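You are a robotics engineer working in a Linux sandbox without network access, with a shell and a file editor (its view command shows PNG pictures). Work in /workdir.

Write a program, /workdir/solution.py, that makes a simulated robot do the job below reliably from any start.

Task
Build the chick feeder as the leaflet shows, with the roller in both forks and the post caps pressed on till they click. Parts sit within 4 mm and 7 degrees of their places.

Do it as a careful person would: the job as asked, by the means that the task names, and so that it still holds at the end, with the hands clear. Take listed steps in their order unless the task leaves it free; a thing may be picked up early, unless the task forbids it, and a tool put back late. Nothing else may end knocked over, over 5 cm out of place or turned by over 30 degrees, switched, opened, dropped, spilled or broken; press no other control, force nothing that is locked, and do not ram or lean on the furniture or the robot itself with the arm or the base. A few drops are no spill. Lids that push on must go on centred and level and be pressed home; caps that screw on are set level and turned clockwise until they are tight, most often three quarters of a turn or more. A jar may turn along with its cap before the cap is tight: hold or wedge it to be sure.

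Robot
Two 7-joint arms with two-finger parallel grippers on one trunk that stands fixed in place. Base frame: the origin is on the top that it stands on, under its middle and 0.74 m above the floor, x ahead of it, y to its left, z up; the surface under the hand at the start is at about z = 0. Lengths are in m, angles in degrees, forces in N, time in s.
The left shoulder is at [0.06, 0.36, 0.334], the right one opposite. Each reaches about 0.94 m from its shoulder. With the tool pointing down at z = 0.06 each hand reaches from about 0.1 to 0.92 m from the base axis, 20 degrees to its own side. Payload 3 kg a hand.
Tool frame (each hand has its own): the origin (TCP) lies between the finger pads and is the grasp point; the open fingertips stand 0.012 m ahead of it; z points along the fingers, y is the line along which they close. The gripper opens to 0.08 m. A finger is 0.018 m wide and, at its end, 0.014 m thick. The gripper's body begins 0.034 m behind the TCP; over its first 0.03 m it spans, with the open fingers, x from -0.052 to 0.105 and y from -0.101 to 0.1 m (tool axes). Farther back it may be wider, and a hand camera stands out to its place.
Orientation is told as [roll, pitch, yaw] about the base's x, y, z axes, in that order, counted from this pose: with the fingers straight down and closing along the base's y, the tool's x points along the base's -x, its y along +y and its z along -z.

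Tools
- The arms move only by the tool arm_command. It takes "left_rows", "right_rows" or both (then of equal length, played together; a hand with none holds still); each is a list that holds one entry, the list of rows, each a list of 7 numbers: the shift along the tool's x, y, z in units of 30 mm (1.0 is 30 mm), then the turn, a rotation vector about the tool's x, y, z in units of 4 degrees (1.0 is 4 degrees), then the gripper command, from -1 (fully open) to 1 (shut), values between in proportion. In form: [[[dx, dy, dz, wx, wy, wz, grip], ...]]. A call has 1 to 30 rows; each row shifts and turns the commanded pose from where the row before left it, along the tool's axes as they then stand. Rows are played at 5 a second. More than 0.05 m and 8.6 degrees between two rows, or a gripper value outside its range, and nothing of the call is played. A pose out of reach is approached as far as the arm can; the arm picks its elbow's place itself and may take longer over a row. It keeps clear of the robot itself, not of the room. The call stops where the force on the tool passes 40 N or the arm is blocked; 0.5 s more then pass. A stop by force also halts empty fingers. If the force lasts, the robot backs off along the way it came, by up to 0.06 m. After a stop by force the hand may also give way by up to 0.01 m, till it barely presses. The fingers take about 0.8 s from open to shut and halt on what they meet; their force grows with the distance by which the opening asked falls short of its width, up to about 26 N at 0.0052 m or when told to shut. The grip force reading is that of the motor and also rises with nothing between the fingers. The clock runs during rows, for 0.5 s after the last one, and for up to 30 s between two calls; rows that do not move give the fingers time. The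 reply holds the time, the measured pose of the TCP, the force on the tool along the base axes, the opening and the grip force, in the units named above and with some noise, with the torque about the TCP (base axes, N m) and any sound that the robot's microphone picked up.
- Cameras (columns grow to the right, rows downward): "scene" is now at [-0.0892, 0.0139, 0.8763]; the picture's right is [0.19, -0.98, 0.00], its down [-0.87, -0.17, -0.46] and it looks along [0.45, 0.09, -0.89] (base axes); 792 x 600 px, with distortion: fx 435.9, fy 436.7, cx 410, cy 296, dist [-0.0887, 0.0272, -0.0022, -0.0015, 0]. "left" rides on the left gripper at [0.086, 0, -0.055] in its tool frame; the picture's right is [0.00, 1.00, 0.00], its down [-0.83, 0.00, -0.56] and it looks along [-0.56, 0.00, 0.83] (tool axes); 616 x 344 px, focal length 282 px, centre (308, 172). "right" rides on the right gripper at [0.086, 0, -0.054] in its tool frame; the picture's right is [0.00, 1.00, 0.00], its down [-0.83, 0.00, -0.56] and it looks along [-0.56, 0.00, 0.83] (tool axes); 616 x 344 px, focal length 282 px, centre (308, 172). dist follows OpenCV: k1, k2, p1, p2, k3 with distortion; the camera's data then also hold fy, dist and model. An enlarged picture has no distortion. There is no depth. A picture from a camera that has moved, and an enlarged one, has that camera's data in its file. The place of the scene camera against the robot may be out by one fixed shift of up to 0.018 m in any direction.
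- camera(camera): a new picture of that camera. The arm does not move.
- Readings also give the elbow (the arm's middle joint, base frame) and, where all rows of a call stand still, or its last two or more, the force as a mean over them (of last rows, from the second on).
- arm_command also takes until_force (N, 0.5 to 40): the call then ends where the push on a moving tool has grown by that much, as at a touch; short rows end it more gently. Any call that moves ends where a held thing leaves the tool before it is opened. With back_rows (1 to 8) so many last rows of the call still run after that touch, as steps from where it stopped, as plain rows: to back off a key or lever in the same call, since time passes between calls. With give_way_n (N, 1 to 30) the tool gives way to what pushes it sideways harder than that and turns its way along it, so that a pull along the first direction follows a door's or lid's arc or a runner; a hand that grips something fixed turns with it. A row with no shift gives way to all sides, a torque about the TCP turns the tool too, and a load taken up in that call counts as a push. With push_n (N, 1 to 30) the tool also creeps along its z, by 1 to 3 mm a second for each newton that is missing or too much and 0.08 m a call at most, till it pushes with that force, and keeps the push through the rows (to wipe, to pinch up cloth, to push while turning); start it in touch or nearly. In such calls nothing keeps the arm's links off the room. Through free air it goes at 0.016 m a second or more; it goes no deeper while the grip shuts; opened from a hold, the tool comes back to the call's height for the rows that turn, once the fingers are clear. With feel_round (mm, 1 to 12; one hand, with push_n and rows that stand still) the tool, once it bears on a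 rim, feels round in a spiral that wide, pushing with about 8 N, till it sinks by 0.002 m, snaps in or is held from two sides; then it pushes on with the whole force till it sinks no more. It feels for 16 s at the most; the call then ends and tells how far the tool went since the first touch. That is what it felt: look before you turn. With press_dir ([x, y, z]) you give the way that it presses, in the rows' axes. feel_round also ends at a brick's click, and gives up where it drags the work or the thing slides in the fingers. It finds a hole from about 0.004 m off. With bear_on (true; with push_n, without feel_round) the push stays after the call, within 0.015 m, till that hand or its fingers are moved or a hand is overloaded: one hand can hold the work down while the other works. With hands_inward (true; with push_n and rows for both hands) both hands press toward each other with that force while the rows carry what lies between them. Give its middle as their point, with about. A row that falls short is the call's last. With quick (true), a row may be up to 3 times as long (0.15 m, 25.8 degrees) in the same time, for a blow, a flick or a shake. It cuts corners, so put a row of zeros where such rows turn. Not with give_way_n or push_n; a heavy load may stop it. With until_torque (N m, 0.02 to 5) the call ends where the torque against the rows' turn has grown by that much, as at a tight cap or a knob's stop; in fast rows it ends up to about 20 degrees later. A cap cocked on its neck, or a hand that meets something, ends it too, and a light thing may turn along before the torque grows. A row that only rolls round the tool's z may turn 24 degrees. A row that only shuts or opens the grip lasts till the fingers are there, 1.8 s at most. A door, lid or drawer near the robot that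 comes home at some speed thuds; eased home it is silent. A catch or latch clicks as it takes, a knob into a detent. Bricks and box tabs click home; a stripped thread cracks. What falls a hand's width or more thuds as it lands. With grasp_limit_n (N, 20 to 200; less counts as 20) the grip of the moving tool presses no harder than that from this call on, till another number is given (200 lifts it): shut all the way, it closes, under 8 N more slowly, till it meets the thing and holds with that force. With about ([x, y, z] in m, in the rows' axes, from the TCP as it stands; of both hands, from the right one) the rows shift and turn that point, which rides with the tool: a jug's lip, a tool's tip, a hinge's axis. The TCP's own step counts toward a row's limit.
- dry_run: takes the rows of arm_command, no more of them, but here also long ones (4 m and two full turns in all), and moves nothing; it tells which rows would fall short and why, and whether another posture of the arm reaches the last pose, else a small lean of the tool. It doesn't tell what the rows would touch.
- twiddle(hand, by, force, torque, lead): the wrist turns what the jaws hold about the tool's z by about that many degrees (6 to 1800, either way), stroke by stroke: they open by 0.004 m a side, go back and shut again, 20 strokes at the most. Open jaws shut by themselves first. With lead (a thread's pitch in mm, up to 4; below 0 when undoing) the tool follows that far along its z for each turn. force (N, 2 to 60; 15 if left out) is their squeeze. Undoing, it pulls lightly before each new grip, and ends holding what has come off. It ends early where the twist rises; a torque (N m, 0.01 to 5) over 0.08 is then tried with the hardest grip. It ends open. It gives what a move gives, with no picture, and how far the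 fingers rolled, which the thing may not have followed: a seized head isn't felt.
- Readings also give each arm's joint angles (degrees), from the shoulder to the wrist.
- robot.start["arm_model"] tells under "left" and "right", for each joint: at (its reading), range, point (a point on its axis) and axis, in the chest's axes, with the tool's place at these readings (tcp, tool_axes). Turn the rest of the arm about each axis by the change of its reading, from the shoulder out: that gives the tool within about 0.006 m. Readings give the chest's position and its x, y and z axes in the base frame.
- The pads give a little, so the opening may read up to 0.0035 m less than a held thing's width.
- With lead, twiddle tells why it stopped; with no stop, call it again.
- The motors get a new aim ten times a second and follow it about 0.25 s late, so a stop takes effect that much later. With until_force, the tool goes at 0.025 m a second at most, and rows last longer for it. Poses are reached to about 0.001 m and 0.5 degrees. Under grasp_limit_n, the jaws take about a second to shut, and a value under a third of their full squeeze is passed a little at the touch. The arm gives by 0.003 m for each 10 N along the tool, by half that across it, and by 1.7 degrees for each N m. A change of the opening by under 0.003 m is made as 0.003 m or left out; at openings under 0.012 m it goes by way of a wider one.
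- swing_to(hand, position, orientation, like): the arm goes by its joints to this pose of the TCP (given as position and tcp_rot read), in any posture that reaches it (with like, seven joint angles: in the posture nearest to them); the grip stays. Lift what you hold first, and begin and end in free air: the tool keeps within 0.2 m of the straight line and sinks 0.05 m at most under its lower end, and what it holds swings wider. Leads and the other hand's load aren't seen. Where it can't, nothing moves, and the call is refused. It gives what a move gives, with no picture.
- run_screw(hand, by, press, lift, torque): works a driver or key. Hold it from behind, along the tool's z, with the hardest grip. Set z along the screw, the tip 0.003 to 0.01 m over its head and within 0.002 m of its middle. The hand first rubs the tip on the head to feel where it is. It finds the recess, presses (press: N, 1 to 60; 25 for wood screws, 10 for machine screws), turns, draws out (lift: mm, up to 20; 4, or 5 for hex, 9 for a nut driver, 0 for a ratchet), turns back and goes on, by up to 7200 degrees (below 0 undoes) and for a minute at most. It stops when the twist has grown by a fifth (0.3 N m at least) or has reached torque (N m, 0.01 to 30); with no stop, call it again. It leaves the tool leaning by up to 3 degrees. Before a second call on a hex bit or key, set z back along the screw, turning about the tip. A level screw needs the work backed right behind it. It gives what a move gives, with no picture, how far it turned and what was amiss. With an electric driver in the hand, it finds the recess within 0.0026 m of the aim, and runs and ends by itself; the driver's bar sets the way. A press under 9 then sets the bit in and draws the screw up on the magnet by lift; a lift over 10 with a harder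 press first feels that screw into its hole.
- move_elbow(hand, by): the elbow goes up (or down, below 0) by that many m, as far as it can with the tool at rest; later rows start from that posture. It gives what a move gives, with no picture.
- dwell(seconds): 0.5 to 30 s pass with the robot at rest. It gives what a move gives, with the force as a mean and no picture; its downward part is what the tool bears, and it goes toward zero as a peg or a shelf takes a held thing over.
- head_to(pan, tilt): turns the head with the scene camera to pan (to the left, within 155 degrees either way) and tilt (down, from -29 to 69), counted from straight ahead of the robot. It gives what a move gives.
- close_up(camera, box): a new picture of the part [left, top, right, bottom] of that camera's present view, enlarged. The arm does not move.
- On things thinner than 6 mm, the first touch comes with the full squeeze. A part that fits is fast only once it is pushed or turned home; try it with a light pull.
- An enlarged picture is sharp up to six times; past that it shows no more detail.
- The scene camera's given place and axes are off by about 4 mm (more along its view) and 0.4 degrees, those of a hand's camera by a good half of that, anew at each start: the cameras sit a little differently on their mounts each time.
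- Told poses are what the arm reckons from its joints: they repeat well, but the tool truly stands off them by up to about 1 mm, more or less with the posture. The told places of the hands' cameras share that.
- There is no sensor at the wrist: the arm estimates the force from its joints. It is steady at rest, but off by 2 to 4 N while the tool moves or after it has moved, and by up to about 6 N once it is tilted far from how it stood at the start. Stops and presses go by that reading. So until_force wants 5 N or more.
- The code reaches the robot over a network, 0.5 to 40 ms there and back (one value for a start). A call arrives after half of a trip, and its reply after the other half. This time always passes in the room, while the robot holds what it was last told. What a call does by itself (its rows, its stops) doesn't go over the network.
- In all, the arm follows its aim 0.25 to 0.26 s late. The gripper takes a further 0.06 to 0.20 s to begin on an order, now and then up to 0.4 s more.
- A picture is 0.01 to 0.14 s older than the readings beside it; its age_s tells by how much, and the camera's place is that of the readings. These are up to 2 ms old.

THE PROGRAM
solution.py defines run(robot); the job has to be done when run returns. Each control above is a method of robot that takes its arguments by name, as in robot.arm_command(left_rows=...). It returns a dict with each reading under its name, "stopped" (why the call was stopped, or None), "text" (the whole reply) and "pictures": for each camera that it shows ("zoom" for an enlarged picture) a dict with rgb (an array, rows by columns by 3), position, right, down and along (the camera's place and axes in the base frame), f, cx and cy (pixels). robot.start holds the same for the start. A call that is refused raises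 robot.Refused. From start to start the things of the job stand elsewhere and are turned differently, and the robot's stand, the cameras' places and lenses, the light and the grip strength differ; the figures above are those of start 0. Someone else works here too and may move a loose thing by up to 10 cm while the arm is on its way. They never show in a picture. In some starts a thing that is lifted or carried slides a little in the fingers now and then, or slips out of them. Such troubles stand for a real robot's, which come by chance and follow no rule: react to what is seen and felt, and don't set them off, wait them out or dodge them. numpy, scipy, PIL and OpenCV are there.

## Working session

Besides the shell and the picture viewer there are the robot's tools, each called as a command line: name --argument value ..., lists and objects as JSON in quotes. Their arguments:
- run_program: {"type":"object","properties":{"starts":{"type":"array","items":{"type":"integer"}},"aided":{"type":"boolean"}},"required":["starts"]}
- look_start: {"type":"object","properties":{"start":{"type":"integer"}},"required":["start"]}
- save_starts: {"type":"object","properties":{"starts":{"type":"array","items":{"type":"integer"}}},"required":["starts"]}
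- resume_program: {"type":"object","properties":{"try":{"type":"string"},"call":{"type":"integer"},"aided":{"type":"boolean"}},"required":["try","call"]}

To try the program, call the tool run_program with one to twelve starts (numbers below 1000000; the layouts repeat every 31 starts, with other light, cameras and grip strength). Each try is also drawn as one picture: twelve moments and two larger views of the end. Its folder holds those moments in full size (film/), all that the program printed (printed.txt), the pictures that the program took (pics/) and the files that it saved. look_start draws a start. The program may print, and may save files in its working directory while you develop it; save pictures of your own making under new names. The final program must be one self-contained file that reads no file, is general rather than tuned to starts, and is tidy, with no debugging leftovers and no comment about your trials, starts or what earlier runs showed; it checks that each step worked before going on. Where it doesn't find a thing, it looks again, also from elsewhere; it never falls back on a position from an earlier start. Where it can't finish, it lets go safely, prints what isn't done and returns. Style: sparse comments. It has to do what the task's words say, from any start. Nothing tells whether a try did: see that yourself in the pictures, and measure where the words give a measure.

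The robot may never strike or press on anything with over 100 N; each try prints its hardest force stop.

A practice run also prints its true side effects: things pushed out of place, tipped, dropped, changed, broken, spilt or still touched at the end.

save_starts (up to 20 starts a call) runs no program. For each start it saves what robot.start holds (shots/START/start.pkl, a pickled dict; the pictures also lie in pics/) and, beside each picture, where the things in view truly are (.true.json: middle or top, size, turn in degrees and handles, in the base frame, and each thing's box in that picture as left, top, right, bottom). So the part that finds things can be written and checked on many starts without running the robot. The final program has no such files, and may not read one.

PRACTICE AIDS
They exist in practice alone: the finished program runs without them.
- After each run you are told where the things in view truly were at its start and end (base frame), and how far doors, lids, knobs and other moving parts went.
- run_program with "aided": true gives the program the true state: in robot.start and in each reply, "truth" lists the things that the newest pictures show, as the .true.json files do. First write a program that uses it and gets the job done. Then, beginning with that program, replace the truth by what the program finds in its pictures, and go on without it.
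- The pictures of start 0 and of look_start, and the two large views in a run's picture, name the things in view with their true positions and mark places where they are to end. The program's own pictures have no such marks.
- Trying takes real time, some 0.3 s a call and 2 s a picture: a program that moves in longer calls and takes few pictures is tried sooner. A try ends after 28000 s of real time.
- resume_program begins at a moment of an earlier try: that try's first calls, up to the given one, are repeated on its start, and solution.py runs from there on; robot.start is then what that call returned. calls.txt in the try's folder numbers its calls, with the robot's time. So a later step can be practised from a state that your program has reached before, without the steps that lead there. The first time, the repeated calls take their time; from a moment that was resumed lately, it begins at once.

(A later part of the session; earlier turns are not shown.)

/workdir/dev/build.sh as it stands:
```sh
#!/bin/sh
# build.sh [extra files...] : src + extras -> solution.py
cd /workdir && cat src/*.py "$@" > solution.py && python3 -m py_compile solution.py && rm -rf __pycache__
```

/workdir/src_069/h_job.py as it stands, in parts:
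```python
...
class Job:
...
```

```bash
cd /workdir
sed -n '/^class Part/,/^class Planner/p' src/g_plan.py; sed -n '/^class Planner/,/def plan_ahead/p' src/g_plan.py
```

```text
class Part:
    """A part at T. Rest is the height at which it stands level, or None where it lies anyhow, as its views show."""

    def __init__(self, shape, T, rest):
        self.shape, self.T, self.rest = shape, T, rest
        self.built = self.held = self.handy = False
        self.failed, self.views = [], []
        self.settle()

    def settle(self):
        """Takes out of the measured pose what the way that the part rests rules out."""
        shape, T = self.shape, self.T
        self.level = self.rest is not None or shape is ROLLER
        if self.level:
            lean = -np.arcsin(T[2, 0]) / DEG * (shape is HOOP or self.rest is None)
            self.T = shift(*T[:2, 3], T[2, 3] if self.rest is None else self.rest) @ spin(y=lean, z=heading_of(T))
        elif shape not in RACKS or not self.upright:
            flat = laid(shape, T, self.top)
            if np.abs(carry(flat - T, shape.corners)).max() < 3 * MM:
                self.T, self.level = flat, True

    def doubt(self, mm):
        return (resting_doubt if self.level else tumbled_doubt)(self.shape, self.T, mm)

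    def distrust(self, hand, grasp):
        """What a grasp costs for being like those that have failed."""
        alike = [np.linalg.norm(old.T[:3, 3] - grasp.T[:3, 3]) < 12 * MM and abs(old.T[:3, 1] @ grasp.T[:3, 1]) > 0.9
                 for _, old in self.failed]
        return sum(alike) + 1.5 * self.failed.count((hand, grasp)) + 0.7 * sum(old is hand for old, _ in self.failed)

    @property
    def upright(self):
        return self.T[2, 2] > 0.8

    @property
    def top(self):
        return max([*np.eye(3), *-np.eye(3)], key=lambda axis: self.T[2, :3] @ axis)

    @property
    def middle(self):
        return carry(self.T, self.shape.middle)


class Room:
    """What stands where."""

    def __init__(self, trunk, low, high):
        self.low, self.high = low, high
        (_, right), (far, left) = low / MM, high / MM
        beyond = [box((far + 10, far + 400), 2000, 1500), box(2000, (right - 400, right - 60), 1500),
                  box(2000, (left + 150, left + 900), (0, 290))]
        self.bounds = trunk + [(HEAD, np.eye(4)), (Shape("walls", beyond), np.eye(4))]
        self.fixed, self.parts, self.base = [], [], None
        self.to_come = []  # parts imagined in their places, when planning ahead

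    def on_table(self, points):
        return ((points[:, :2] > self.low) & (points[:, :2] < self.high)).all(1)

    def put_base(self, T):
        for part in self.parts:
            if part.built:
                part.T = T @ inverse(self.base) @ part.T
        self.base = T

    def things(self, *without):
        gone = [shape for shape, _ in self.to_come]
        parts = [(p.shape, p.T) for p in self.parts if not p.held and p not in without and p.shape not in gone]
        return self.fixed + [(BASE, self.base), (JIG, self.base)] + parts + self.to_come

    def beside_base(self):
        return [thing for thing in self.things() if thing[0] not in (BASE, JIG)]

    def solids(self, *without):
        return Solids(self.bounds + self.things(*without))

    def loose(self, shape):
        return [p for p in self.parts if p.shape is shape and not p.built and not p.held]


class Grasp:
    """A way to take a part: T is the tool's pose in the part's frame before the jaws shut, shut the pose after.

    A grasp that is askew or aside lets the jaws turn or push the part into line; far askew, they may hold its corners.
    """

    def __init__(self, point, heading, width, cost, tilt=0, along=0, aside=0, askew=0, frame=np.eye(4)):
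        self.width, self.pushes = width * MM, bool(aside or askew)
        self.cost = cost + (tilt / 14) ** 2 + abs(aside) / 5 + (askew / 18) ** 2
        cornered = abs(askew) > 30
        self.fine = self.cost < 7 and not cornered  # good enough to put the part in with
        rise = 12 * np.cos(tilt * DEG) + 9 * abs(np.sin(tilt * DEG)) - 12
        centre = frame @ shift(*np.array(point) * MM + UP * rise * MM) @ spin(z=heading)
        lean = spin(y=tilt) @ POINTING_DOWN
        self.shut = centre @ shift(x=along * MM) @ lean
        self.T = centre @ spin(z=askew) @ shift(along * MM, aside * MM) @ lean
        across_jaws = width * (np.cos(askew * DEG) + abs(np.sin(askew * DEG)))
        self.opening = min((across_jaws + 18 + 2 * abs(aside)) * MM, OPEN)
        self.outcomes = [(self.width, self.shut)] + [((across_jaws - 1.5) * MM, self.T @ shift(y=-aside * MM))] * cornered


def grasps(point, heading, width, cost=0.0, tilts=(15, 30, 45), alongs=(), asides=(), askews=(), lean=15):
    def both(values):
        return [0] + [s * v for v in values for s in (-1, 1)]

    return [Grasp(point, heading + side, width, cost + abs(along) / lean, tilt, along, aside, askew)
            for side, tilt, along, aside, askew in itertools.product((0, 180), *map(both, (tilts, alongs, asides, askews)))]


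def pinches(shape, spots, axes):
    return [(spot, np.eye(3)[axis], float(2 * shape.half[axis] / MM)) for spot in spots for axis in axes]


GRASPS = {
    TROUGH: grasps((0, 0, 26), 0, 56, alongs=(35, 70, 100)),
    DIVIDER: grasps((0, 0, 52), 90, 5),
    HOOP: grasps((0, 0, 93.7), 90, 5, tilts=(15, 30)),
    POST: grasps((0, 0, 133), 0, 26, tilts=(15, 30)) + grasps((0, 0, 133), 90, 26, 0.5, tilts=(15, 30)),
    ROLLER: grasps((0, 0, 3), 0, 26, alongs=(30, 60, 90, 120), asides=(20,)) + [
        grasp for end in (-147, 147) for grasp in grasps((end, 0, 2), 0, 6, 12.0)],
    CAP: [grasp for heading in (0, 90) for grasp in grasps(
        (0, 0, 15), heading, 34, tilts=(15, 30, 45, 60), alongs=(13,), asides=(12,), askews=(20, 38), lean=2)],
}
PINCHES = {  # for parts that have fallen: a point, the line of the jaws or else of the wire, the width in mm
    TROUGH: pinches(TROUGH, grid(across(80, 5), 0, 20), (1,)) + pinches(TROUGH, grid(across(80, 5), (-21, 21), 20), (2,)),
    DIVIDER: pinches(DIVIDER, grid(0, 0, (10, 20, 38, 48)), (0, 1)) + pinches(DIVIDER, grid(0, (-15, 0, 15), 29), (0, 2)),
    HOOP: [(spot, unit(b - a), 5) for a, b, _ in HOOP.rods for spot in along(a, b, 24 * MM)],
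    POST: pinches(POST, grid(0, 0, (10, 30, 50, 72, 95)), (0, 1)),
    ROLLER: [],
    CAP: pinches(CAP, grid(0, 0, (7, 13)), (0, 1)),
}
HOVER = 0.085
TIGHT = 8  # the cost of a pose that the robot only just allows
MEETING = (0.35, -0.12, 0.26), (0.55, 0.12, 0.36)  # the space in which a part changes hands
Plan = namedtuple("Plan", "cost part hand grasp seat then", defaults=[None])


class Planner:
class Planner:
    """Chooses postures and ways that keep an arm, its hand and its load clear of everything."""

    def __init__(self, rig, room):
        self.rig, self.room = rig, room

    def hand_gap(self, T, width, solids):
        """How far the hand is from coming too near to anything; below zero it is."""
        fingers, body = hand_at(T, width)[:2], hand_at(T, width)[2:]
        if lowest(fingers + body) < 1.5 * MM or Solids(fingers).gap(solids) < 0.8 * MM:
            return -1.0
        return Solids(body).gap(solids) - 5 * MM

    def arm_gaps(self, hand, q, solids, other, tool=None):
        """At each posture, the arm's clearance from the room and from the other arm; with tool, also of these balls on it."""
        arm = hand.arm
        tools, balls = arm.place(q)
        own, own_radii = beads(hand_at(np.eye(4), OPEN / 2)) if tool is None else tool
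        own = own @ tools[:, :3, :3].transpose(0, 2, 1) + tools[:, None, :3, 3]
        moving = np.concatenate([balls[:, arm.trunk:], own], 1)
        radii = np.r_[arm.radius[arm.trunk:], own_radii]
        count = len(radii) if tool else len(arm.radius) - arm.trunk
        room = solids.distance(moving[:, :count].reshape(-1, 3)).reshape(len(q), -1)
        gap = (np.minimum(room, moving[:, :count, 2]) - radii[:count]).min(1)
        fore = arm.wrist - arm.trunk
        between = np.linalg.norm(moving[:, fore:, None] - balls[:, None, :arm.trunk], axis=3)
        gap = np.minimum(gap, (between - radii[fore:, None] - arm.radius[:arm.trunk]).min((1, 2)) - 0.03)
        between = cdist(moving.reshape(-1, 3), other[0]) - other[1]
        return np.array([gap, (between.min(1).reshape(len(q), -1) - radii).min(1) - 0.03])

    def parked_body(self, hand):
        idle = copy.copy(hand)
        (idle.T, idle.q), idle.part = hand.park, None
        return idle.body()

    def surroundings(self, other):
        """The solids and the balls to keep clear of. The other hand may be approached if it holds out a part."""
        if not other.part:
            return self.room.solids(), other.body()
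        offered = hand_at(other.T, other.width) + [(other.part.shape, other.part.T)]
        balls = other.arm.place(other.q[None])[1][0], other.arm.radius
        return Solids(self.room.bounds + self.room.things() + offered), balls

    def reach(self, hand, poses, width, solids, other, give=0.0):
        """The cost and the first posture of going through the poses, or None. Give narrows the margins."""
        gaps, arm, most = [], hand.arm, 9 + give / MM
        for T in poses[::-1]:
            gaps.append(self.hand_gap(T, width, solids))
            if gaps[-1] < -give:
                return None
        options = arm.postures(poses[-1])
        if not len(options):
            return None
        options = options[np.argsort(arm.strain(options))]
        options = options[np.sort(np.unique(np.rint(options[:, :6] / 10), axis=0, return_index=True)[1])[:40]]
        room = self.arm_gaps(hand, options, solids, other)
        costs = arm.strain(options) + 20 * np.maximum(0, 0.05 - room.min(0)) + 300 * np.maximum(0, 0.022 - room[1])
        costs[room.min(0) < 5 * MM - give] = np.inf
        for _ in range(3):
            q, cost = options[costs.argmin()], costs.min()
            costs[np.abs(options - q).max(1) < 25] = np.inf
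            for T in poses[-2::-1]:
                q = arm.follow(q, T) if cost < most else None
                if q is None or self.arm_gaps(hand, q[None], solids, other).min() < 5 * MM - give:
                    break
                cost = max(cost, arm.strain(q[None])[0])
            else:
                if cost < most:
                    tight = not self.rig.allows(hand, poses[::-1], width, 6 * MM)
                    if tight and not self.rig.allows(hand, poses[::-1], width, -give):
                        return None
                    return cost + 80 * max(0, 0.015 - min(gaps)) + TIGHT * tight, q
        return None

    def approach(self, hand, T, width, solids, other, height=HOVER, give=0.0, lengthwise=False):
        """The cost, the direction and the first posture of the best way in to T, or None."""
        leaning, rolled, ways = T[2, 2] > -0.99 and height == HOVER, abs(T[2, 1]) > 0.15, []
        for way in [-T[:3, 2]] if lengthwise or rolled else [UP] + [-T[:3, 2], unit(-T[:3, 2] * (2, 2, 1))] * bool(leaning):
            found = self.reach(hand, [raised(T, h, way) for h in np.linspace(height, 0, 4)], width, solids, other, give)
            ways += [(found[0], way, found[1])] if found else []
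            if found and found[0] < TIGHT:
                break
        return min(ways, key=lambda option: option[0], default=None)

    def plan(self, part, seats, height, fine=True):
        """The best hand, grasp, way in, posture and seat for taking the part to one of the seats, or None."""
        around, there = self.room.solids(), self.room.solids(part)
        others = {hand: self.parked_body(self.rig.other(hand)) for hand in self.rig.hands}
        best, known = None, {}
        cradled = Solids([(part.shape, part.T)]).gap(Solids(self.room.fixed)) < 5 * MM
        options = [(grasp.cost + part.distrust(hand, grasp), grasp, hand)
                   for grasp, hand in itertools.product(GRASPS[part.shape], self.rig.hands)
                   if part.upright and (grasp.fine or not fine) and not (cradled and grasp.pushes)]
        for least, grasp, hand in sorted(options, key=lambda option: option[0]):
            if best and least + 0.4 > best.cost:
                break
            pick = self.approach(hand, part.T @ grasp.T, grasp.opening, around, others[hand])
            for seat in seats if pick else ():
                T = seat @ grasp.shut
                key = (hand, grasp.width, *np.round(T, 3).ravel())
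                if key not in known:
                    known[key] = self.approach(hand, T, grasp.width + 12 * MM, there, others[hand], height)
                if known[key]:
                    travel = np.abs(np.r_[known[key][2] - pick[2], pick[2] - hand.q]).sum() / 1500
                    cost = least + pick[0] + known[key][0] + travel
                    if not best or cost < best.cost:
                        best = Plan(cost, part, hand, grasp, seat)
        return best

    def deepest(self, part, solids):
        """Grasps of a part that lies anyhow, each as deep as there is room for."""
        for spot, line, width in PINCHES[part.shape]:
            line = part.T[:3, :3] @ line
            y = unit(np.cross(UP, line)) if part.shape is HOOP else line
            x = unit(np.cross(y, UP))
            frame = inverse(part.T) @ pose(carry(part.T, spot), np.column_stack([x, y, np.cross(x, y)]))
            askews = (0, -25, 25) if abs(y[2]) < 0.1 and width > 20 else (0,) * int(abs(y[2]) < 0.6)
            for heading, tilt, askew in itertools.product((0, 180), range(-60, 61, 15), askews):
                options = (Grasp((0, 0, up), heading, width, up / 4, tilt, askew=askew, frame=frame)
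                           for up in (0, 3, 6, 8, 10, 11.2, 12))
                yield from itertools.islice((g for g in options if self.hand_gap(part.T @ g.T, g.opening, solids) > 0), 1)

    def pickups(self, part):
        """Plans for picking up a fallen part anyhow, the best first."""
        around, found = self.room.solids(), []
        for hand, grasp in itertools.product(self.rig.hands, self.deepest(part, around)):
            way = self.approach(hand, part.T @ grasp.T, grasp.opening, around, self.parked_body(self.rig.other(hand)))
            found += [Plan(way[0] + grasp.cost + part.distrust(hand, grasp), part, hand, grasp, None)] if way else []
        return sorted(found, key=lambda plan: plan.cost)

    def meeting(self, giver, grasp):
        """The cost, the pose and the posture in which the giver best holds out its part to be taken by that grasp."""
        taker, noise, found = self.rig.other(giver), np.random.default_rng(0), []
        solids, parked, side = self.room.solids(giver.part), self.parked_body(taker), np.sign(giver.arm.point[0, 1])
        turns = Rotation.from_quat(noise.normal(size=(2000, 4))).as_matrix()
        handy = turns[..., 2] @ (0.3, -side, -0.7) + turns @ (giver.hold @ grasp.T)[:3, 2] @ (0.3, side, -0.7)
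        posed = copy.copy(giver)
        posed.part = copy.copy(giver.part)
        for rotation in turns[np.argsort(-handy)[:50]]:
            posed.T = pose(noise.uniform(*MEETING), rotation)
            offer = self.reach(giver, [posed.T @ shift(z=-back) for back in (0, 0.03, 0.06)], giver.width, solids, parked)
            if offer and len(found) < 6:
                posed.q, posed.part.T = offer[1], posed.T @ giver.hold
                take = self.approach(taker, posed.part.T @ grasp.T, grasp.opening, *self.surroundings(posed), lengthwise=True)
                if take:
                    found.append((offer[0] + take[0], posed.T, posed.q))
        return min(found, key=lambda option: option[0], default=None)

    def relay(self, part, seats, height):
        """A plan in which one hand picks up a fallen part and the other takes it over to put it in, or None."""
        if part.rest is not None:
            return None
        there, givings, takings, found = self.room.solids(part), self.pickups(part), {}, []
        for hand, grasp, seat in itertools.product(self.rig.hands, GRASPS[part.shape], seats):
            if givings and grasp.cost < 5 and not grasp.pushes:
                way = self.approach(hand, seat @ grasp.shut, grasp.width + 12 * MM, there,
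                                    self.parked_body(self.rig.other(hand)), height)
                takings.setdefault((hand, grasp), []).extend([Plan(way[0] + grasp.cost, part, hand, grasp, seat)] if way else [])
        pairs = [(giving, min(plans, key=lambda plan: plan.cost)) for giving in givings for (hand, _), plans in takings.items()
                 if plans and hand is not giving.hand]
        tried = 0
        for giving, taking in sorted(pairs, key=lambda pair: pair[0].cost + pair[1].cost):
            if tried == 12 or len(found) == 4:
                break
            gap = min(Solids(hand_at(a.shut @ shift(z=-back), a.width + 18 * MM)).gap(Solids(hand_at(b.shut, b.width)))
                      for a, b in itertools.permutations((giving.grasp, taking.grasp)) for back in (0, 0.015, 0.04))
            if gap > 9 * MM:
                tried += 1
                giver = copy.copy(giving.hand)
                giver.part, giver.hold, giver.width = part, inverse(giving.grasp.shut), giving.grasp.width
                meeting = self.meeting(giver, taking.grasp)
                if meeting:
                    cost = giving.cost + taking.cost + meeting[0] + 100 * max(0, 0.02 - gap)
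                    found.append(giving._replace(cost=cost, then=taking))
        return min((plan for plan in found if plan.cost < 7), key=lambda plan: plan.cost, default=None)

    def plan_ahead(self, part, seats, height, to_come):
```

```bash
cd /workdir && grep -n "128.5\|127.5" src/*.py | cut -c1-150; cat dev/res.sh; sed -n '/^def run/,$p' dev/dbg.py | cut -c1-200; grep -n "BUILT\|state_" dev/dbg.py | cut -c1-260
```

```text
src/b_shapes.py:135:    rods = [(*grid(ends, 0, 0), radius * MM) for ends, radius in (((-128.5, 128.5), 13), ((-153, -128.5), 3), ((128.5, 153), 3))]
src/b_shapes.py:136:    rims = [(a[::-1], b[::-1], rounding * MM) for x, radius, rounding in ((127.5, 11.8, 1.0), (152.5, 2.4, 0.5))
#!/bin/sh
# res.sh "RUN:CALL RUN:CALL ..." [extras] : logging build that goes on from runs/RUN/state_CALL.pkl (picked by the robot's time)
cd /workdir
python3 - $1 > /tmp/blob.py <<'P'
import sys,base64,pickle,re
sts=[]
for a in sys.argv[1:]:
    run,call=a.split(':'); st=pickle.load(open(f'runs/{run}/state_{call}.pkl','rb'))
    st['t']=float(re.search(r'#%s t=(\d+)'%call,open(f'runs/{run}/log.txt').read()).group(1)) if 't' not in st else st['t']; sts.append(st)
print("\nimport base64\nRESUMES=pickle.loads(base64.b64decode(%r))\nJob.survey=lambda j: load_state(j,STATE['resume'])"%base64.b64encode(pickle.dumps(sts)))
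P
shift; dev/build.sh dev/dbg.py /tmp/blob.py "$@"
def run(robot):
    spy=Spy(robot); t=time.time()
    if 'RESUMES' in globals():
        spy.start=dict(robot.start,**robot.dwell(seconds=0.5)); spy.start['pictures']={n:dict(position=(0,0,0)) for n in HANDS}
        STATE['resume']=R=min(RESUMES,key=lambda R:abs(R['t']-spy.start['time_s'])/300+sum(np.linalg.norm(a[:3,3]-spy.start[n+'_position']) for n,(a,g) in zip(HANDS,R['hands']))*10); R['n']+=1
    try: _run(spy)
    except Exception: say(traceback.format_exc()); print(traceback.format_exc()[-70:])
    finally:
        pickle.dump(LOG,open('log.pkl','wb')); say('END t=%.0f calls %d real %.0f cpu %.0f'%(spy.t,spy.n,time.time()-t,time.process_time()))
wrap(Planner,'rescue',lambda *a:STATE.update(cpu=time.process_time()),lambda p,r,*a:say('  rescue',r and '%.1f'%r.cost,r and fT(r.seat),'cpu %.1f'%(time.process_time()-STATE['cpu'])))

_work=Job.work
def _w(self):
    try: _work(self)
    except Trouble: raise
    except Exception: say(traceback.format_exc()); raise
Job.work=_w
_complete=Job.complete
Job.complete=lambda self,step: step.part or _complete(self,step)

def final_check(spy):
    th=spy.camera(camera='scene').get('truth')
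    if not th: return
    b=[x for e in LOG for x in e['truth'] or [] if x['name']=='feeder base']; out=[]
    if not b: return
    B=shift(*b[0]['centre'][:2],0)@spin(z=b[0]['yaw'])
    P={'feed trough':([0],51),'trough divider':(DIVIDER_AT,63),'wire hoop':(HOOP_AT,64),'forked post':(POST_AT,86.5),'guard roller':([0],136),'post cap':(POST_AT,160)}
    for n,(xs,z) in P.items():
        c=[x for x in th if x['name']==n]
        e=[min([np.linalg.norm(carry(B,np.array([a,0,z])*MM)-x['centre'])*1000 for x in c] or [99]) for a in xs]
        out.append('%s %.1f/%d'%(n.split()[-1],max(e),max([x['tilt'] for x in c] or [99])))
    say('FINAL',*out)
_leave=Job.leave
def _l(self): _leave(self); final_check(self.rig.robot)
Job.leave=_l
wrap(Job,'let_go',lambda j,h:say('  let go, spring %.1f'%(apart(h.aim,h.T)[0]*1000)))
_allows=Rig.allows
def _al(self,*a):
    n=self.robot.n; r=_allows(self,*a)
    if self.robot.n>n: STATE['dry']=STATE.get('dry',0)+self.robot.n-n; STATE['dryno']=STATE.get('dryno',0)+(not r)
    return r
Rig.allows=_al
wrap(Job,'pick',lambda j,pl:STATE.get('dry') and say('  dry runs',STATE.pop('dry'),'refused',STATE.pop('dryno')))
60:wrap(Job,'build',None,lambda j,r,step:step.part and say('  BUILT',step.shape.name,'%.2f'%FITS[-1].support,fd(j.seat(step,step.part.T),step.part.T),true_of(step.shape,step.part.T)))
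66:    pickle.dump(st,open('state_%d.pkl'%j.rig.robot.n,'wb'))
```

```bash
cd /workdir && wc -l src/*.py && cmp solution.py dev/solution_070.py && echo same && cat dev/build.sh && sed -n 120,150p src/b_shapes.py
```

```text
    97 src/a_head.py
   204 src/b_shapes.py
   239 src/c_vision.py
   259 src/d_find.py
   147 src/e_kin.py
   199 src/f_rig.py
   478 src/g_plan.py
   668 src/h_job.py
  2291 total
same
#!/bin/sh
# build.sh [extra files...] : src + extras -> solution.py
cd /workdir && cat src/*.py "$@" > solution.py && python3 -m py_compile solution.py && rm -rf __pycache__
    return Shape("hoop", rods=rods, rims=rims, twins=HALF_TURN, step=3 * MM)


def post_shape():
    """Origin in the middle of the foot, x along the slot of the fork."""
    slot, root = 4.0, 119.0
    boxes = [box(13, 13, (0, root))] + [box(13, (slot * s, 13 * s), (root, 145)) for s in (-1, 1)]
    face = [(-13, 0), (13, 0), (13, 145), (slot, 145), (slot, root), (-slot, root), (-slot, 145), (-13, 145)]
    edges = [e for x in (-13, 13) for e in outline([(x, y, z) for y, z in face])]
    edges += [e for y, z in face for e in outline([(-13, y, z), (13, y, z)], closed=False)]
    return Shape("post", boxes, edges=edges, twins=HALF_TURN, step=3 * MM)


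def roller_shape():
    """Origin in the middle, x along the axle."""
    rods = [(*grid(ends, 0, 0), radius * MM) for ends, radius in (((-128.5, 128.5), 13), ((-153, -128.5), 3), ((128.5, 153), 3))]
    rims = [(a[::-1], b[::-1], rounding * MM) for x, radius, rounding in ((127.5, 11.8, 1.0), (152.5, 2.4, 0.5))
            for side in (-1, 1) for a, b in circle(0, 0, side * x, radius)]
    return Shape("roller", rods=rods, rims=rims, twins=HALF_TURN)


def cap_shape():
    """Origin in the middle of the open underside."""
    lid = box(17, 17, (0, 18))
    edges = box_edges(lid) + rectangle(13.4, 13.4, 0)
    return Shape("cap", [lid], edges=edges, twins=[spin(z=a) for a in (90, 180, 270)], step=2 * MM)


def leaflet_shape():
    """The printed side: origin in the middle of its lower edge, z up the sheet, x into it."""
    face = outline([(0, -210, 0), (0, 210, 0), (0, 210, 303), (0, -210, 303)])
```

```bash
cd /workdir && cat src/h_job.py | head -420
```

```text
# ---------------------------------------------------------------- the job

ATTEMPTS = 8
RESTARTS = 12


class Moved(Trouble):
    """The part is no longer where it was seen."""


class Blocked(Trouble):
    """The hand cannot get there."""


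class Step:
    """A part's place on the base in mm, and how far above that place it starts to go in."""

    def __init__(self, shape, x, z, entry):
        self.shape, self.place, self.entry = shape, shift(x * MM, 0, z * MM), entry * MM
        self.hover = self.entry + 0.04 + 0.4 * shape.half[0]  # a long part may have tipped in the fingers
        self.part = None


def leaflet_steps():
    return ([Step(TROUGH, 0, -7, 7)] + [Step(DIVIDER, x, -4, 37) for x in DIVIDER_AT]
            + [Step(HOOP, x, -22, 22) for x in HOOP_AT] + [Step(POST, x, -24, 24) for x in POST_AT]
            + [Step(ROLLER, 0, 98, 36)] + [Step(CAP, x, 113, 8) for x in POST_AT])


def nearest_twin(shape, T, like):
    return min((T @ twin for twin in shape.twins), key=lambda option: apart(option, like)[1])


class Job:
    def __init__(self, robot):
        self.rig, self.steps = Rig(robot), leaflet_steps()
        self.room, self.planner, self.lost = None, None, {}

    # ---- getting about

    def swing(self, hand, q, T=None, splits=4):
        """Swings to the posture q; in halves where the way is long or bowed, or the robot finds none."""
        tools = hand.arm.place(np.linspace(hand.q, q, 9))[0]
        T, path = tools[-1] if T is None else T, tools[:, :3, 3]
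        bow = np.linalg.norm(path - np.linspace(path[0], path[-1], 9), axis=1).max()
        sag = min(path[0, 2], path[-1, 2]) - path[:, 2].min()
        if not splits or (bow < 0.15 and sag < 0.035 and np.abs(q - hand.q).max() < 130):
            try:
                return self.rig.swing(hand, T, q)
            except Refusal:
                if apart(hand.T, T)[0] < 0.12 and bow < 0.01 and np.abs(q - hand.q).max() < 40:
                    return self.rig.go(hand, T)
                if not splits:
                    raise
        self.swing(hand, (hand.q + q) / 2, splits=splits - 1)
        self.swing(hand, q, T, splits - 1)

    def travel(self, hand, T, q):
        """Swings to the pose T in the posture q."""
        refused = []
        while len(refused) < 5:
            route = next(self.planner.routes(hand, q, refused), None)
            if route is None:
                break
            try:
                for via in route:
                    self.swing(hand, via, T if via is route[-1] else None)
                return
            except Refusal:
                refused.append(np.array([hand.q, via]))
        raise Blocked(f"there is no clear way for the {hand.name} arm")

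    def park(self, *hands):
        for hand in hands:
            try:
                if apart(hand.T, hand.park[0])[0] > 0.02:
                    self.travel(hand, *hand.park)
            except Blocked:
                for one in (self.rig.other(hand), hand):
                    self.travel(one, *one.park)

    def peek(self, hands, points, distance, headings, slant=34, come_back=False):
        """A picture of the points from a hand's camera, or None where no hand gets there."""
        for hand, T, q in itertools.islice(self.planner.vantages(hands, points, distance, headings, slant), 3):
            start = hand.aim, hand.q
            try:
                self.travel(hand, T, q)
            except Blocked:
                continue
            view = self.rig.look(hand.name)
            if come_back:
                self.travel(hand, *start)
            return view
        return None

    # ---- finding things

    def survey(self):
        rig = self.rig
        for hand in rig.hands:
            rig.glide(hand, raised(hand.T, max(0.0, 0.45 - hand.T[2, 3])), step=0.04)
            rig.swing(hand, *hand.park)
        for pan, tilt in ((0, 62), (12, 58), (-12, 58)):
            rig.robot.head_to(pan=pan, tilt=tilt)
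            view = rig.overview()
            self.room = Room(rig.trunk, *table_top(view))
            bases = find(BASE, view, self.room.on_table, most=2)
            if bases and bases[0].support > 0.6:
                break
        else:
            raise Trouble("the base was not found")
        rig.mounts.add(view, bases[0])
        view.T = view.told @ rig.mounts.mend["scene"]
        self.planner, self.room.base = Planner(rig, self.room), rig.mounts.base
        view.balance = rig.balance["scene"] = colour_balance(view, self.room.base)
        for fit in find(LEAFLET, view, self.room.on_table):
            self.room.fixed += [(LEAFLET, fit.T), (STAND, fit.T @ spin(y=-29))]
        self.spot(view)
        self.calibrate()
        self.search()
        view.T = view.told @ rig.mounts.mend["scene"]
        self.anchor(view)
        self.room.fixed += fixtures(view, self.room.things(), self.room.on_table)

    def calibrate(self):
        """Both hands look at the bare base from several sides, which tells how each camera sits."""
        rig, room = self.rig, self.room
        for hand in rig.hands:
            seen = 0
            for distance, heading in ((0.26, 90), (0.2, 0), (0.2, 180), (0.3, 270)):
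                points = carry(room.base, grid((-60, 60), (-40, 40), 3))
                view = self.peek([hand], points, distance, [heading + heading_of(room.base) % 180 - 90])
                if view is None:
                    continue
                doubt = spread(3, 0.5) if seen else spread((10, 10, 4), (0.5, 0.5, 1))
                fit = Fit(BASE, room.base, doubt, [view], room.beside_base(), tries=300)
                if fit.support > 0.55:
                    rig.mounts.add(view, fit)
                    rig.balance.setdefault(hand.name, colour_balance(view, fit.T))
                    seen += 1
                    self.settle(rig.mounts.base)
            if not seen:
                raise Trouble(f"the {hand.name} camera did not see the base")
            self.park(hand)

    def settle(self, base):
        """Moves all that the head has seen along with the base, to where the hands see it."""
        room = self.room
        change = shift(*(base - room.base)[:2, 3]) @ pose(room.base[:3, 3]) @ spin(
            z=heading_of(base) - heading_of(room.base)) @ pose(-room.base[:3, 3])
        room.base, room.fixed = base, [(shape, change @ T) for shape, T in room.fixed]
        for part in room.parts:
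            part.T = change @ part.T

    def missing(self, shape):
        return sum(step.shape is shape for step in self.steps) - sum(p.shape is shape for p in self.room.parts)

    def spot(self, view):
        """Takes note of the missing parts that the picture shows."""
        room = self.room
        view.blockers += [(shape, T) for shape, T in room.fixed if shape is LEAFLET]
        for shape in GRASPS:
            if self.missing(shape):
                for fit in find(shape, view, room.on_table, room.things(), self.missing(shape)):
                    room.parts.append(Part(shape, fit.T, LOOKS[shape].rest[2, 3]))
                    rack = pose((*fit.T[:2, 3], 0)) @ spin(z=heading_of(fit.T))
                    if shape in RACKS and all(apart(rack, T)[0] > 0.02 for _, T in room.fixed):
                        room.fixed.append((RACKS[shape], rack))

    def search(self):
        """Looks for missing parts with the hands' cameras, first where the head cannot see."""
        room = self.room
        spots = grid(np.arange(40, 800, 45), np.arange(-900, 900, 45), 10)
        spots = spots[room.on_table(spots) & (Solids(room.bounds + room.fixed).distance(spots) > 0.01)]
        worth = np.where(Solids(self.rig.head.blockers + room.things()).hide(self.rig.head.eye, spots), 1.0, 0.02)
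        worth *= np.where(spots[:, 0] < 0.55, 1.0, 0.1)
        for _ in range(24):
            if not any(self.missing(shape) for shape in GRASPS):
                return
            close = cdist(spots, spots) < 0.12
            best = (close @ worth + 0.1 * worth).argmax()
            view = self.peek(self.rig.hands, spots[best] + grid(0, 0, (0, 10, 20)), 0.3, np.random.default_rng(best).permutation(12) * 30)
            worth[close[best]] *= 0.5
            if view is not None:
                self.spot(view)
                pixels, depth = view.project(spots)
                hidden = Solids(view.blockers + room.things()).hide(view.eye, spots)
                worth[view.shows(pixels, 25) & (depth < 0.42) & ~hidden] *= 0.02

    def review(self):
        """Looks over the table again, forgets the parts that have gone from their places and finds them anew."""
        room = self.room
        self.park(*self.rig.hands)
        view = self.rig.overview()
        self.anchor(view)
        for part in [p for shape in GRASPS for p in room.loose(shape)]:
            around = Solids(view.blockers + room.things(part))
            hidden = around.hide(view.eye, carry(part.T, LOOKS[part.shape].core)).mean()
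            gone = hidden < 0.3 and tinge(part.shape, part.T, view, view.marks(LOOKS[part.shape].tint)) < 0.4
            if not part.views if part.rest is None else gone:
                self.forget(part)
        if all(part.rest is not None for part in self.lost):
            self.spot(view)
        for part in self.lost:
            self.retrieve(part, view)
        self.spot(view)
        self.search()
        self.lost = {part: near for part, near in self.lost.items() if self.missing(part.shape)}

    def retrieve(self, part, overview):
        """Looks from several sides round where a part was lost. One that has fallen may lie anyhow."""
        room, shape, views = self.room, part.shape, [overview]
        places = grid(np.arange(0, 900, 10), np.arange(-900, 900, 10), np.arange(10, 130, 10))
        places, near, rough = places[room.on_table(places)], self.lost[part] * (1, 1, 0) + 0.03 * UP, part.T
        away = np.linalg.norm(places - near, axis=1)
        for heading, radius in zip(np.arange(7) * 130, np.linspace(0.2, 0.5, 7)):
            if not self.missing(shape):
                return
            views += filter(None, [self.peek(self.rig.hands, near + grid(across(35, 4), across(35, 4), 20), 0.3, [heading])])
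            if part.rest is not None:
                self.spot(views[-1])
            if not self.missing(shape):
                return
            rough, score = tumbled(shape, views, places[away < away.min() + radius], room.things(), rough)
            if score > 0.3:
                near = carry(rough, shape.middle)
            fit = len(views) > 3 and find_fallen(shape, views, [part.T, *rolled_over(shape, rough)], room.things())
            if fit and fit.support > 0.45 and (fit.supports > 0.35).sum() > 2:
                room.parts.append(Part(shape, fit.T, None))
                room.parts[-1].failed, room.parts[-1].views = part.failed, views[1:]

    def anchor(self, view, held=()):
        """Corrects a picture's pose so that it shows the base where it is known to be."""
        room = self.room
        fit = Fit(BASE, self.rig.mounts.base, spread(1.0, 0.1), [view], room.beside_base() + list(held), tries=60)
        view.T = room.base @ inverse(fit.T) @ view.T

    def forget(self, part, near=None):
        self.room.parts.remove(part)
        self.lost[part] = part.middle if near is None else near

    def sight(self, hand, part, views, doubt):
        """Adds a picture from the hand to the views and measures the loose part again."""
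        shape, view, first = part.shape, self.rig.look(hand.name), not views and part.rest is not None
        views.append(view)
        if shape is ROLLER:
            views = [self.rig.close_up(carry(part.T, shape.corners))] + views
        part.settle()
        for earlier in [part.views] + [[]] * bool(part.views):
            fit = Fit(shape, part.T, part.doubt(doubt), earlier + views, self.room.things(part), tries=max(120, int(40 * doubt)))
            needed = (0.52 if first else 0.44) - 0.25 * tinge(shape, fit.T, view, view.marks(LOOKS[shape].tint))
            if fit.supports[-1] > needed and (shape is not ROLLER or fit.lengthwise > 0.25):
                part.T, part.views = fit.T, earlier
                return fit
        if not part.held:
            self.forget(part)
        raise Moved(f"the {shape.name} has been moved")

    # ---- picking up

    def grip(self, plan):
        """Brings the open jaws round the part, looking as they go, and shuts them."""
        rig, planner, part, hand, grasp = self.rig, self.planner, plan.part, plan.hand, plan.grasp
        part.failed.append((hand, grasp))
        found = planner.approach(hand, part.T @ grasp.T, grasp.opening, *planner.surroundings(rig.other(hand)),
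                                 give=2 * MM, lengthwise=part.held)
        if found is None:
            raise Trouble(f"the {part.shape.name} cannot be reached")
        _, hand.way, q = found

        def over(height):
            return raised(part.T @ grasp.T, height, hand.way)

        def room_at(T):
            return planner.hand_gap(T, grasp.opening, planner.surroundings(rig.other(hand))[0])

        rig.jaws(hand, grasp.opening)
        self.travel(hand, over(HOVER), q)
        hand.way_out, views = hand.aim, []
        self.sight(hand, part, views, 9.0 if part.held else 3.0)
        for side in (-0.06, 0.06) * (grasp.width < 0.01):  # thin parts are seen edge on from straight above
            T = hand.aim @ shift(y=side)
            if room_at(T) > 0.01 and hand.arm.follow(hand.q, T) is not None:
                rig.go(hand, T)
                self.sight(hand, part, views, 2.0)
                rig.go(hand, over(HOVER - 0.02))
                break
        if room_at(over(MM)) < -1.5 * MM or not rig.allows(hand, map(over, (0, 0.03, 0.06)), grasp.opening, -MM):
            raise Moved(f"the {part.shape.name} lies otherwise than it seemed")
        rig.go(hand, over(0.035))
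        self.sight(hand, part, views, 1.5)
        rig.trim(hand, over(0.035))
        part.views = []
        if rig.glide(hand, raised(hand.aim, -0.035, hand.way), step=0.004, until_force=7):
            raise Trouble(f"the fingers met something beside the {part.shape.name}")
        self.sight(hand, part, views, 1.0)
        rig.trim(hand, over(0))
        if apart(hand.T, over(0))[0] > 3 * MM:
            raise Trouble(f"the hand does not get to the {part.shape.name}")
        if grasp not in GRASPS[part.shape]:  # round a fallen part the fingertips go down to what it lies on
            rig.glide(hand, raised(hand.aim, -4 * MM, hand.way), step=0.001, until_force=5)
        rig.jaws(hand, 0)
        shut = next((T for width, T in grasp.outcomes if -3.5 * MM < hand.width - width < 2.5 * MM), None)
        if shut is None:
            raise Trouble(f"the {part.shape.name} was not gripped well: the jaws are {hand.width / MM:.0f} mm apart")
        hand.part, hand.held_width, part.held = part, hand.width, True
        miss = inverse(hand.T) @ part.T @ grasp.T
        hand.hold = shift(y=-miss[1, 3]) @ miss @ inverse(shut)  # the jaws centre the part

    def pick(self, plan):
        rig, part, hand = self.rig, plan.part, plan.hand
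        self.park(rig.other(hand))
        self.grip(plan)
        hand.homes = [part.T]
        lift = 0.008 if part.shape in (TROUGH, CAP) else 0.03
        if rig.glide(hand, raised(hand.aim, lift), step=0.006):
            hand.part, part.held = None, False
            raise Trouble(f"the {part.shape.name} does not come up")
        rig.go(hand, raised(hand.aim, HOVER - lift, hand.way))
        hand.way_out = None

    def hand_over(self, giver, plan):
        meeting = self.planner.meeting(giver, plan.grasp)
        if meeting is None:
            raise Blocked(f"the {plan.part.shape.name} cannot be passed to the other hand")
        self.travel(giver, *meeting[1:])
        plan.part.T, giver.way = giver.T @ giver.hold, -giver.T[:3, 2]
        self.grip(plan)
        plan.hand.homes, plan.hand.way_out = [], None
        self.let_go(giver)
        self.park(giver)

    # ---- putting in

    def taker(self, step):
        """The step already done whose part takes this step's part, unless the base does."""
        takers = [s for s in self.steps if s.part and s.shape is {DIVIDER: TROUGH, CAP: POST}.get(step.shape)]
        return min(takers, key=lambda s: apart(s.place, step.place)[0], default=None)

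    def seat(self, step, like=None):
        """Where the step's part belongs; of poses that look the same, the one most like the given one."""
        T, taker = self.room.base @ step.place, self.taker(step)
        if taker:
            T = nearest_twin(taker.shape, taker.part.T, self.room.base) @ inverse(taker.place) @ step.place
        return T if like is None else nearest_twin(step.shape, T, like)

    def seated(self, step, T, mm):
        """Whether the part at T is within that many mm of its place, with no corner standing higher than that."""
        seat, corners = self.seat(step, T), step.shape.corners
        distance, angle = apart(T, seat)
        return max(distance, *(carry(T, corners) - carry(seat, corners))[:, 2]) < mm * MM and angle < 5.5

    def watch(self, hand):
        """A picture of the held part from the side, by the other hand, if that gets there."""
        shape, side = hand.part.shape, heading_of(hand.T) + 90
        points = carry(hand.T @ hand.hold, shape.middle + shape.half * grid((-1, 1), (-1, 1), (-1, 0)) * 1100)
        view = self.peek([self.rig.other(hand)], points, 0.25, [side, side + 180], slant=55, come_back=True)
        return [view] if view else []

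    def measure(self, hand, step, watched=False):
        """Looks at the held part and at its place from the hand, the head and perhaps the other hand."""
        rig, room, shape = self.rig, self.room, step.shape
        views = self.watch(hand) if watched else []
        T = hand.T @ hand.hold
        views[:0] = rig.look(hand.name), rig.close_up(np.vstack([carry(T, shape.corners), carry(room.base, BASE.corners)]))
        room.put_base(rig.mounts.base)
        cov = spread((0.9, 0.9, 0.2), (0.05, 0.05, 0.15))
        room.put_base(Fit(BASE, room.base, cov, views[:1], room.beside_base() + [(shape, T)], tries=60).T)
        for view in views[1:]:
            self.anchor(view, [(shape, T)])
        taker = self.taker(step)
        if taker:
            cov = spread((0.6, 0.6, 0.3), (0.05, 0.05, 0.3) if taker.shape is TROUGH else (0.3, 0.3, 0.7))
            taker.part.T = Fit(taker.shape, self.seat(taker), cov, views, room.things(taker.part) + [(shape, T)], tries=30).T
        fit = self.in_fingers(hand, views)
        if fit.support < 0.55 and not watched:
            return self.measure(hand, step, watched=True)
        if fit.support < 0.35:
            raise Trouble(f"the {shape.name} cannot be made out in the fingers")
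        hand.hold = inverse(hand.T) @ fit.T

    def in_fingers(self, hand, views):
        """The best fit of the held part, which may have slid or tipped."""
        shape, fits = hand.part.shape, []
        aside = any(view.camera == self.rig.other(hand).name for view in views)
        edge_on = hand.width < 0.01 and not aside  # only a view from the side tells how a thin part has slid
        for doubt, tipped in ((0.5, 0), (2, 0), (6, 0), (12, 0), (6, 14), (6, -14), (6, 28), (6, -28)):
            if len(fits) > 2 and (edge_on or max(fit.support for fit in fits) > 0.62):
                break
            T, slip = hand.T @ spin(y=tipped) @ hand.hold, 0.3 if edge_on else doubt
            cov = spread((slip, 0.3, slip), (2 + doubt if shape is HOOP else 0.3, min(slip, 6), 0.4), hand.T)
            arm = lever(T[:3, 3] - hand.T[:3, 3])
            fits.append(Fit(shape, T, arm @ cov @ arm.T, views, self.room.things(), tries=int(30 + 40 * doubt)))
        return next(fit for fit in fits if fit.support > max(f.support for f in fits) - 0.03)

    def mouth(self, hand, step):
        """The pose in which the held part starts to go in."""
        return raised(self.seat(step, hand.T @ hand.hold), step.entry)

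    def bring(self, hand, T):
        """Moves the held part to the pose T, finely."""
        target = T @ inverse(hand.hold)
        distance, angle = apart(hand.T, target)
        if (distance < 3 * MM and angle < 2) or not self.rig.glide(hand, target, step=0.005, until_force=8):
            self.rig.trim(hand, target, hand.hold[:3, 3])

    def height(self, hand, step):
        return (hand.T @ hand.hold)[2, 3] - self.seat(step)[2, 3]

    def lower(self, hand, step, to, force=6):
        """Lowers the held part to that height above its place. Tells whether it touched on the way."""
        down = self.height(hand, step) - to
        return bool(self.rig.glide(hand, raised(hand.aim, -down), step=0.0012, until_force=force))

    def hook(self, hand, step, side):
        """From a touch on the rim: dips one corner of a square part, draws it against its mate, sets the part straight."""
        mouth = raised(self.mouth(hand, step), self.height(hand, step) - step.entry)
        outward = np.array([np.sign(mouth[:3, 0] @ (mouth - self.room.base)[:3, 3]), side, 0])
```

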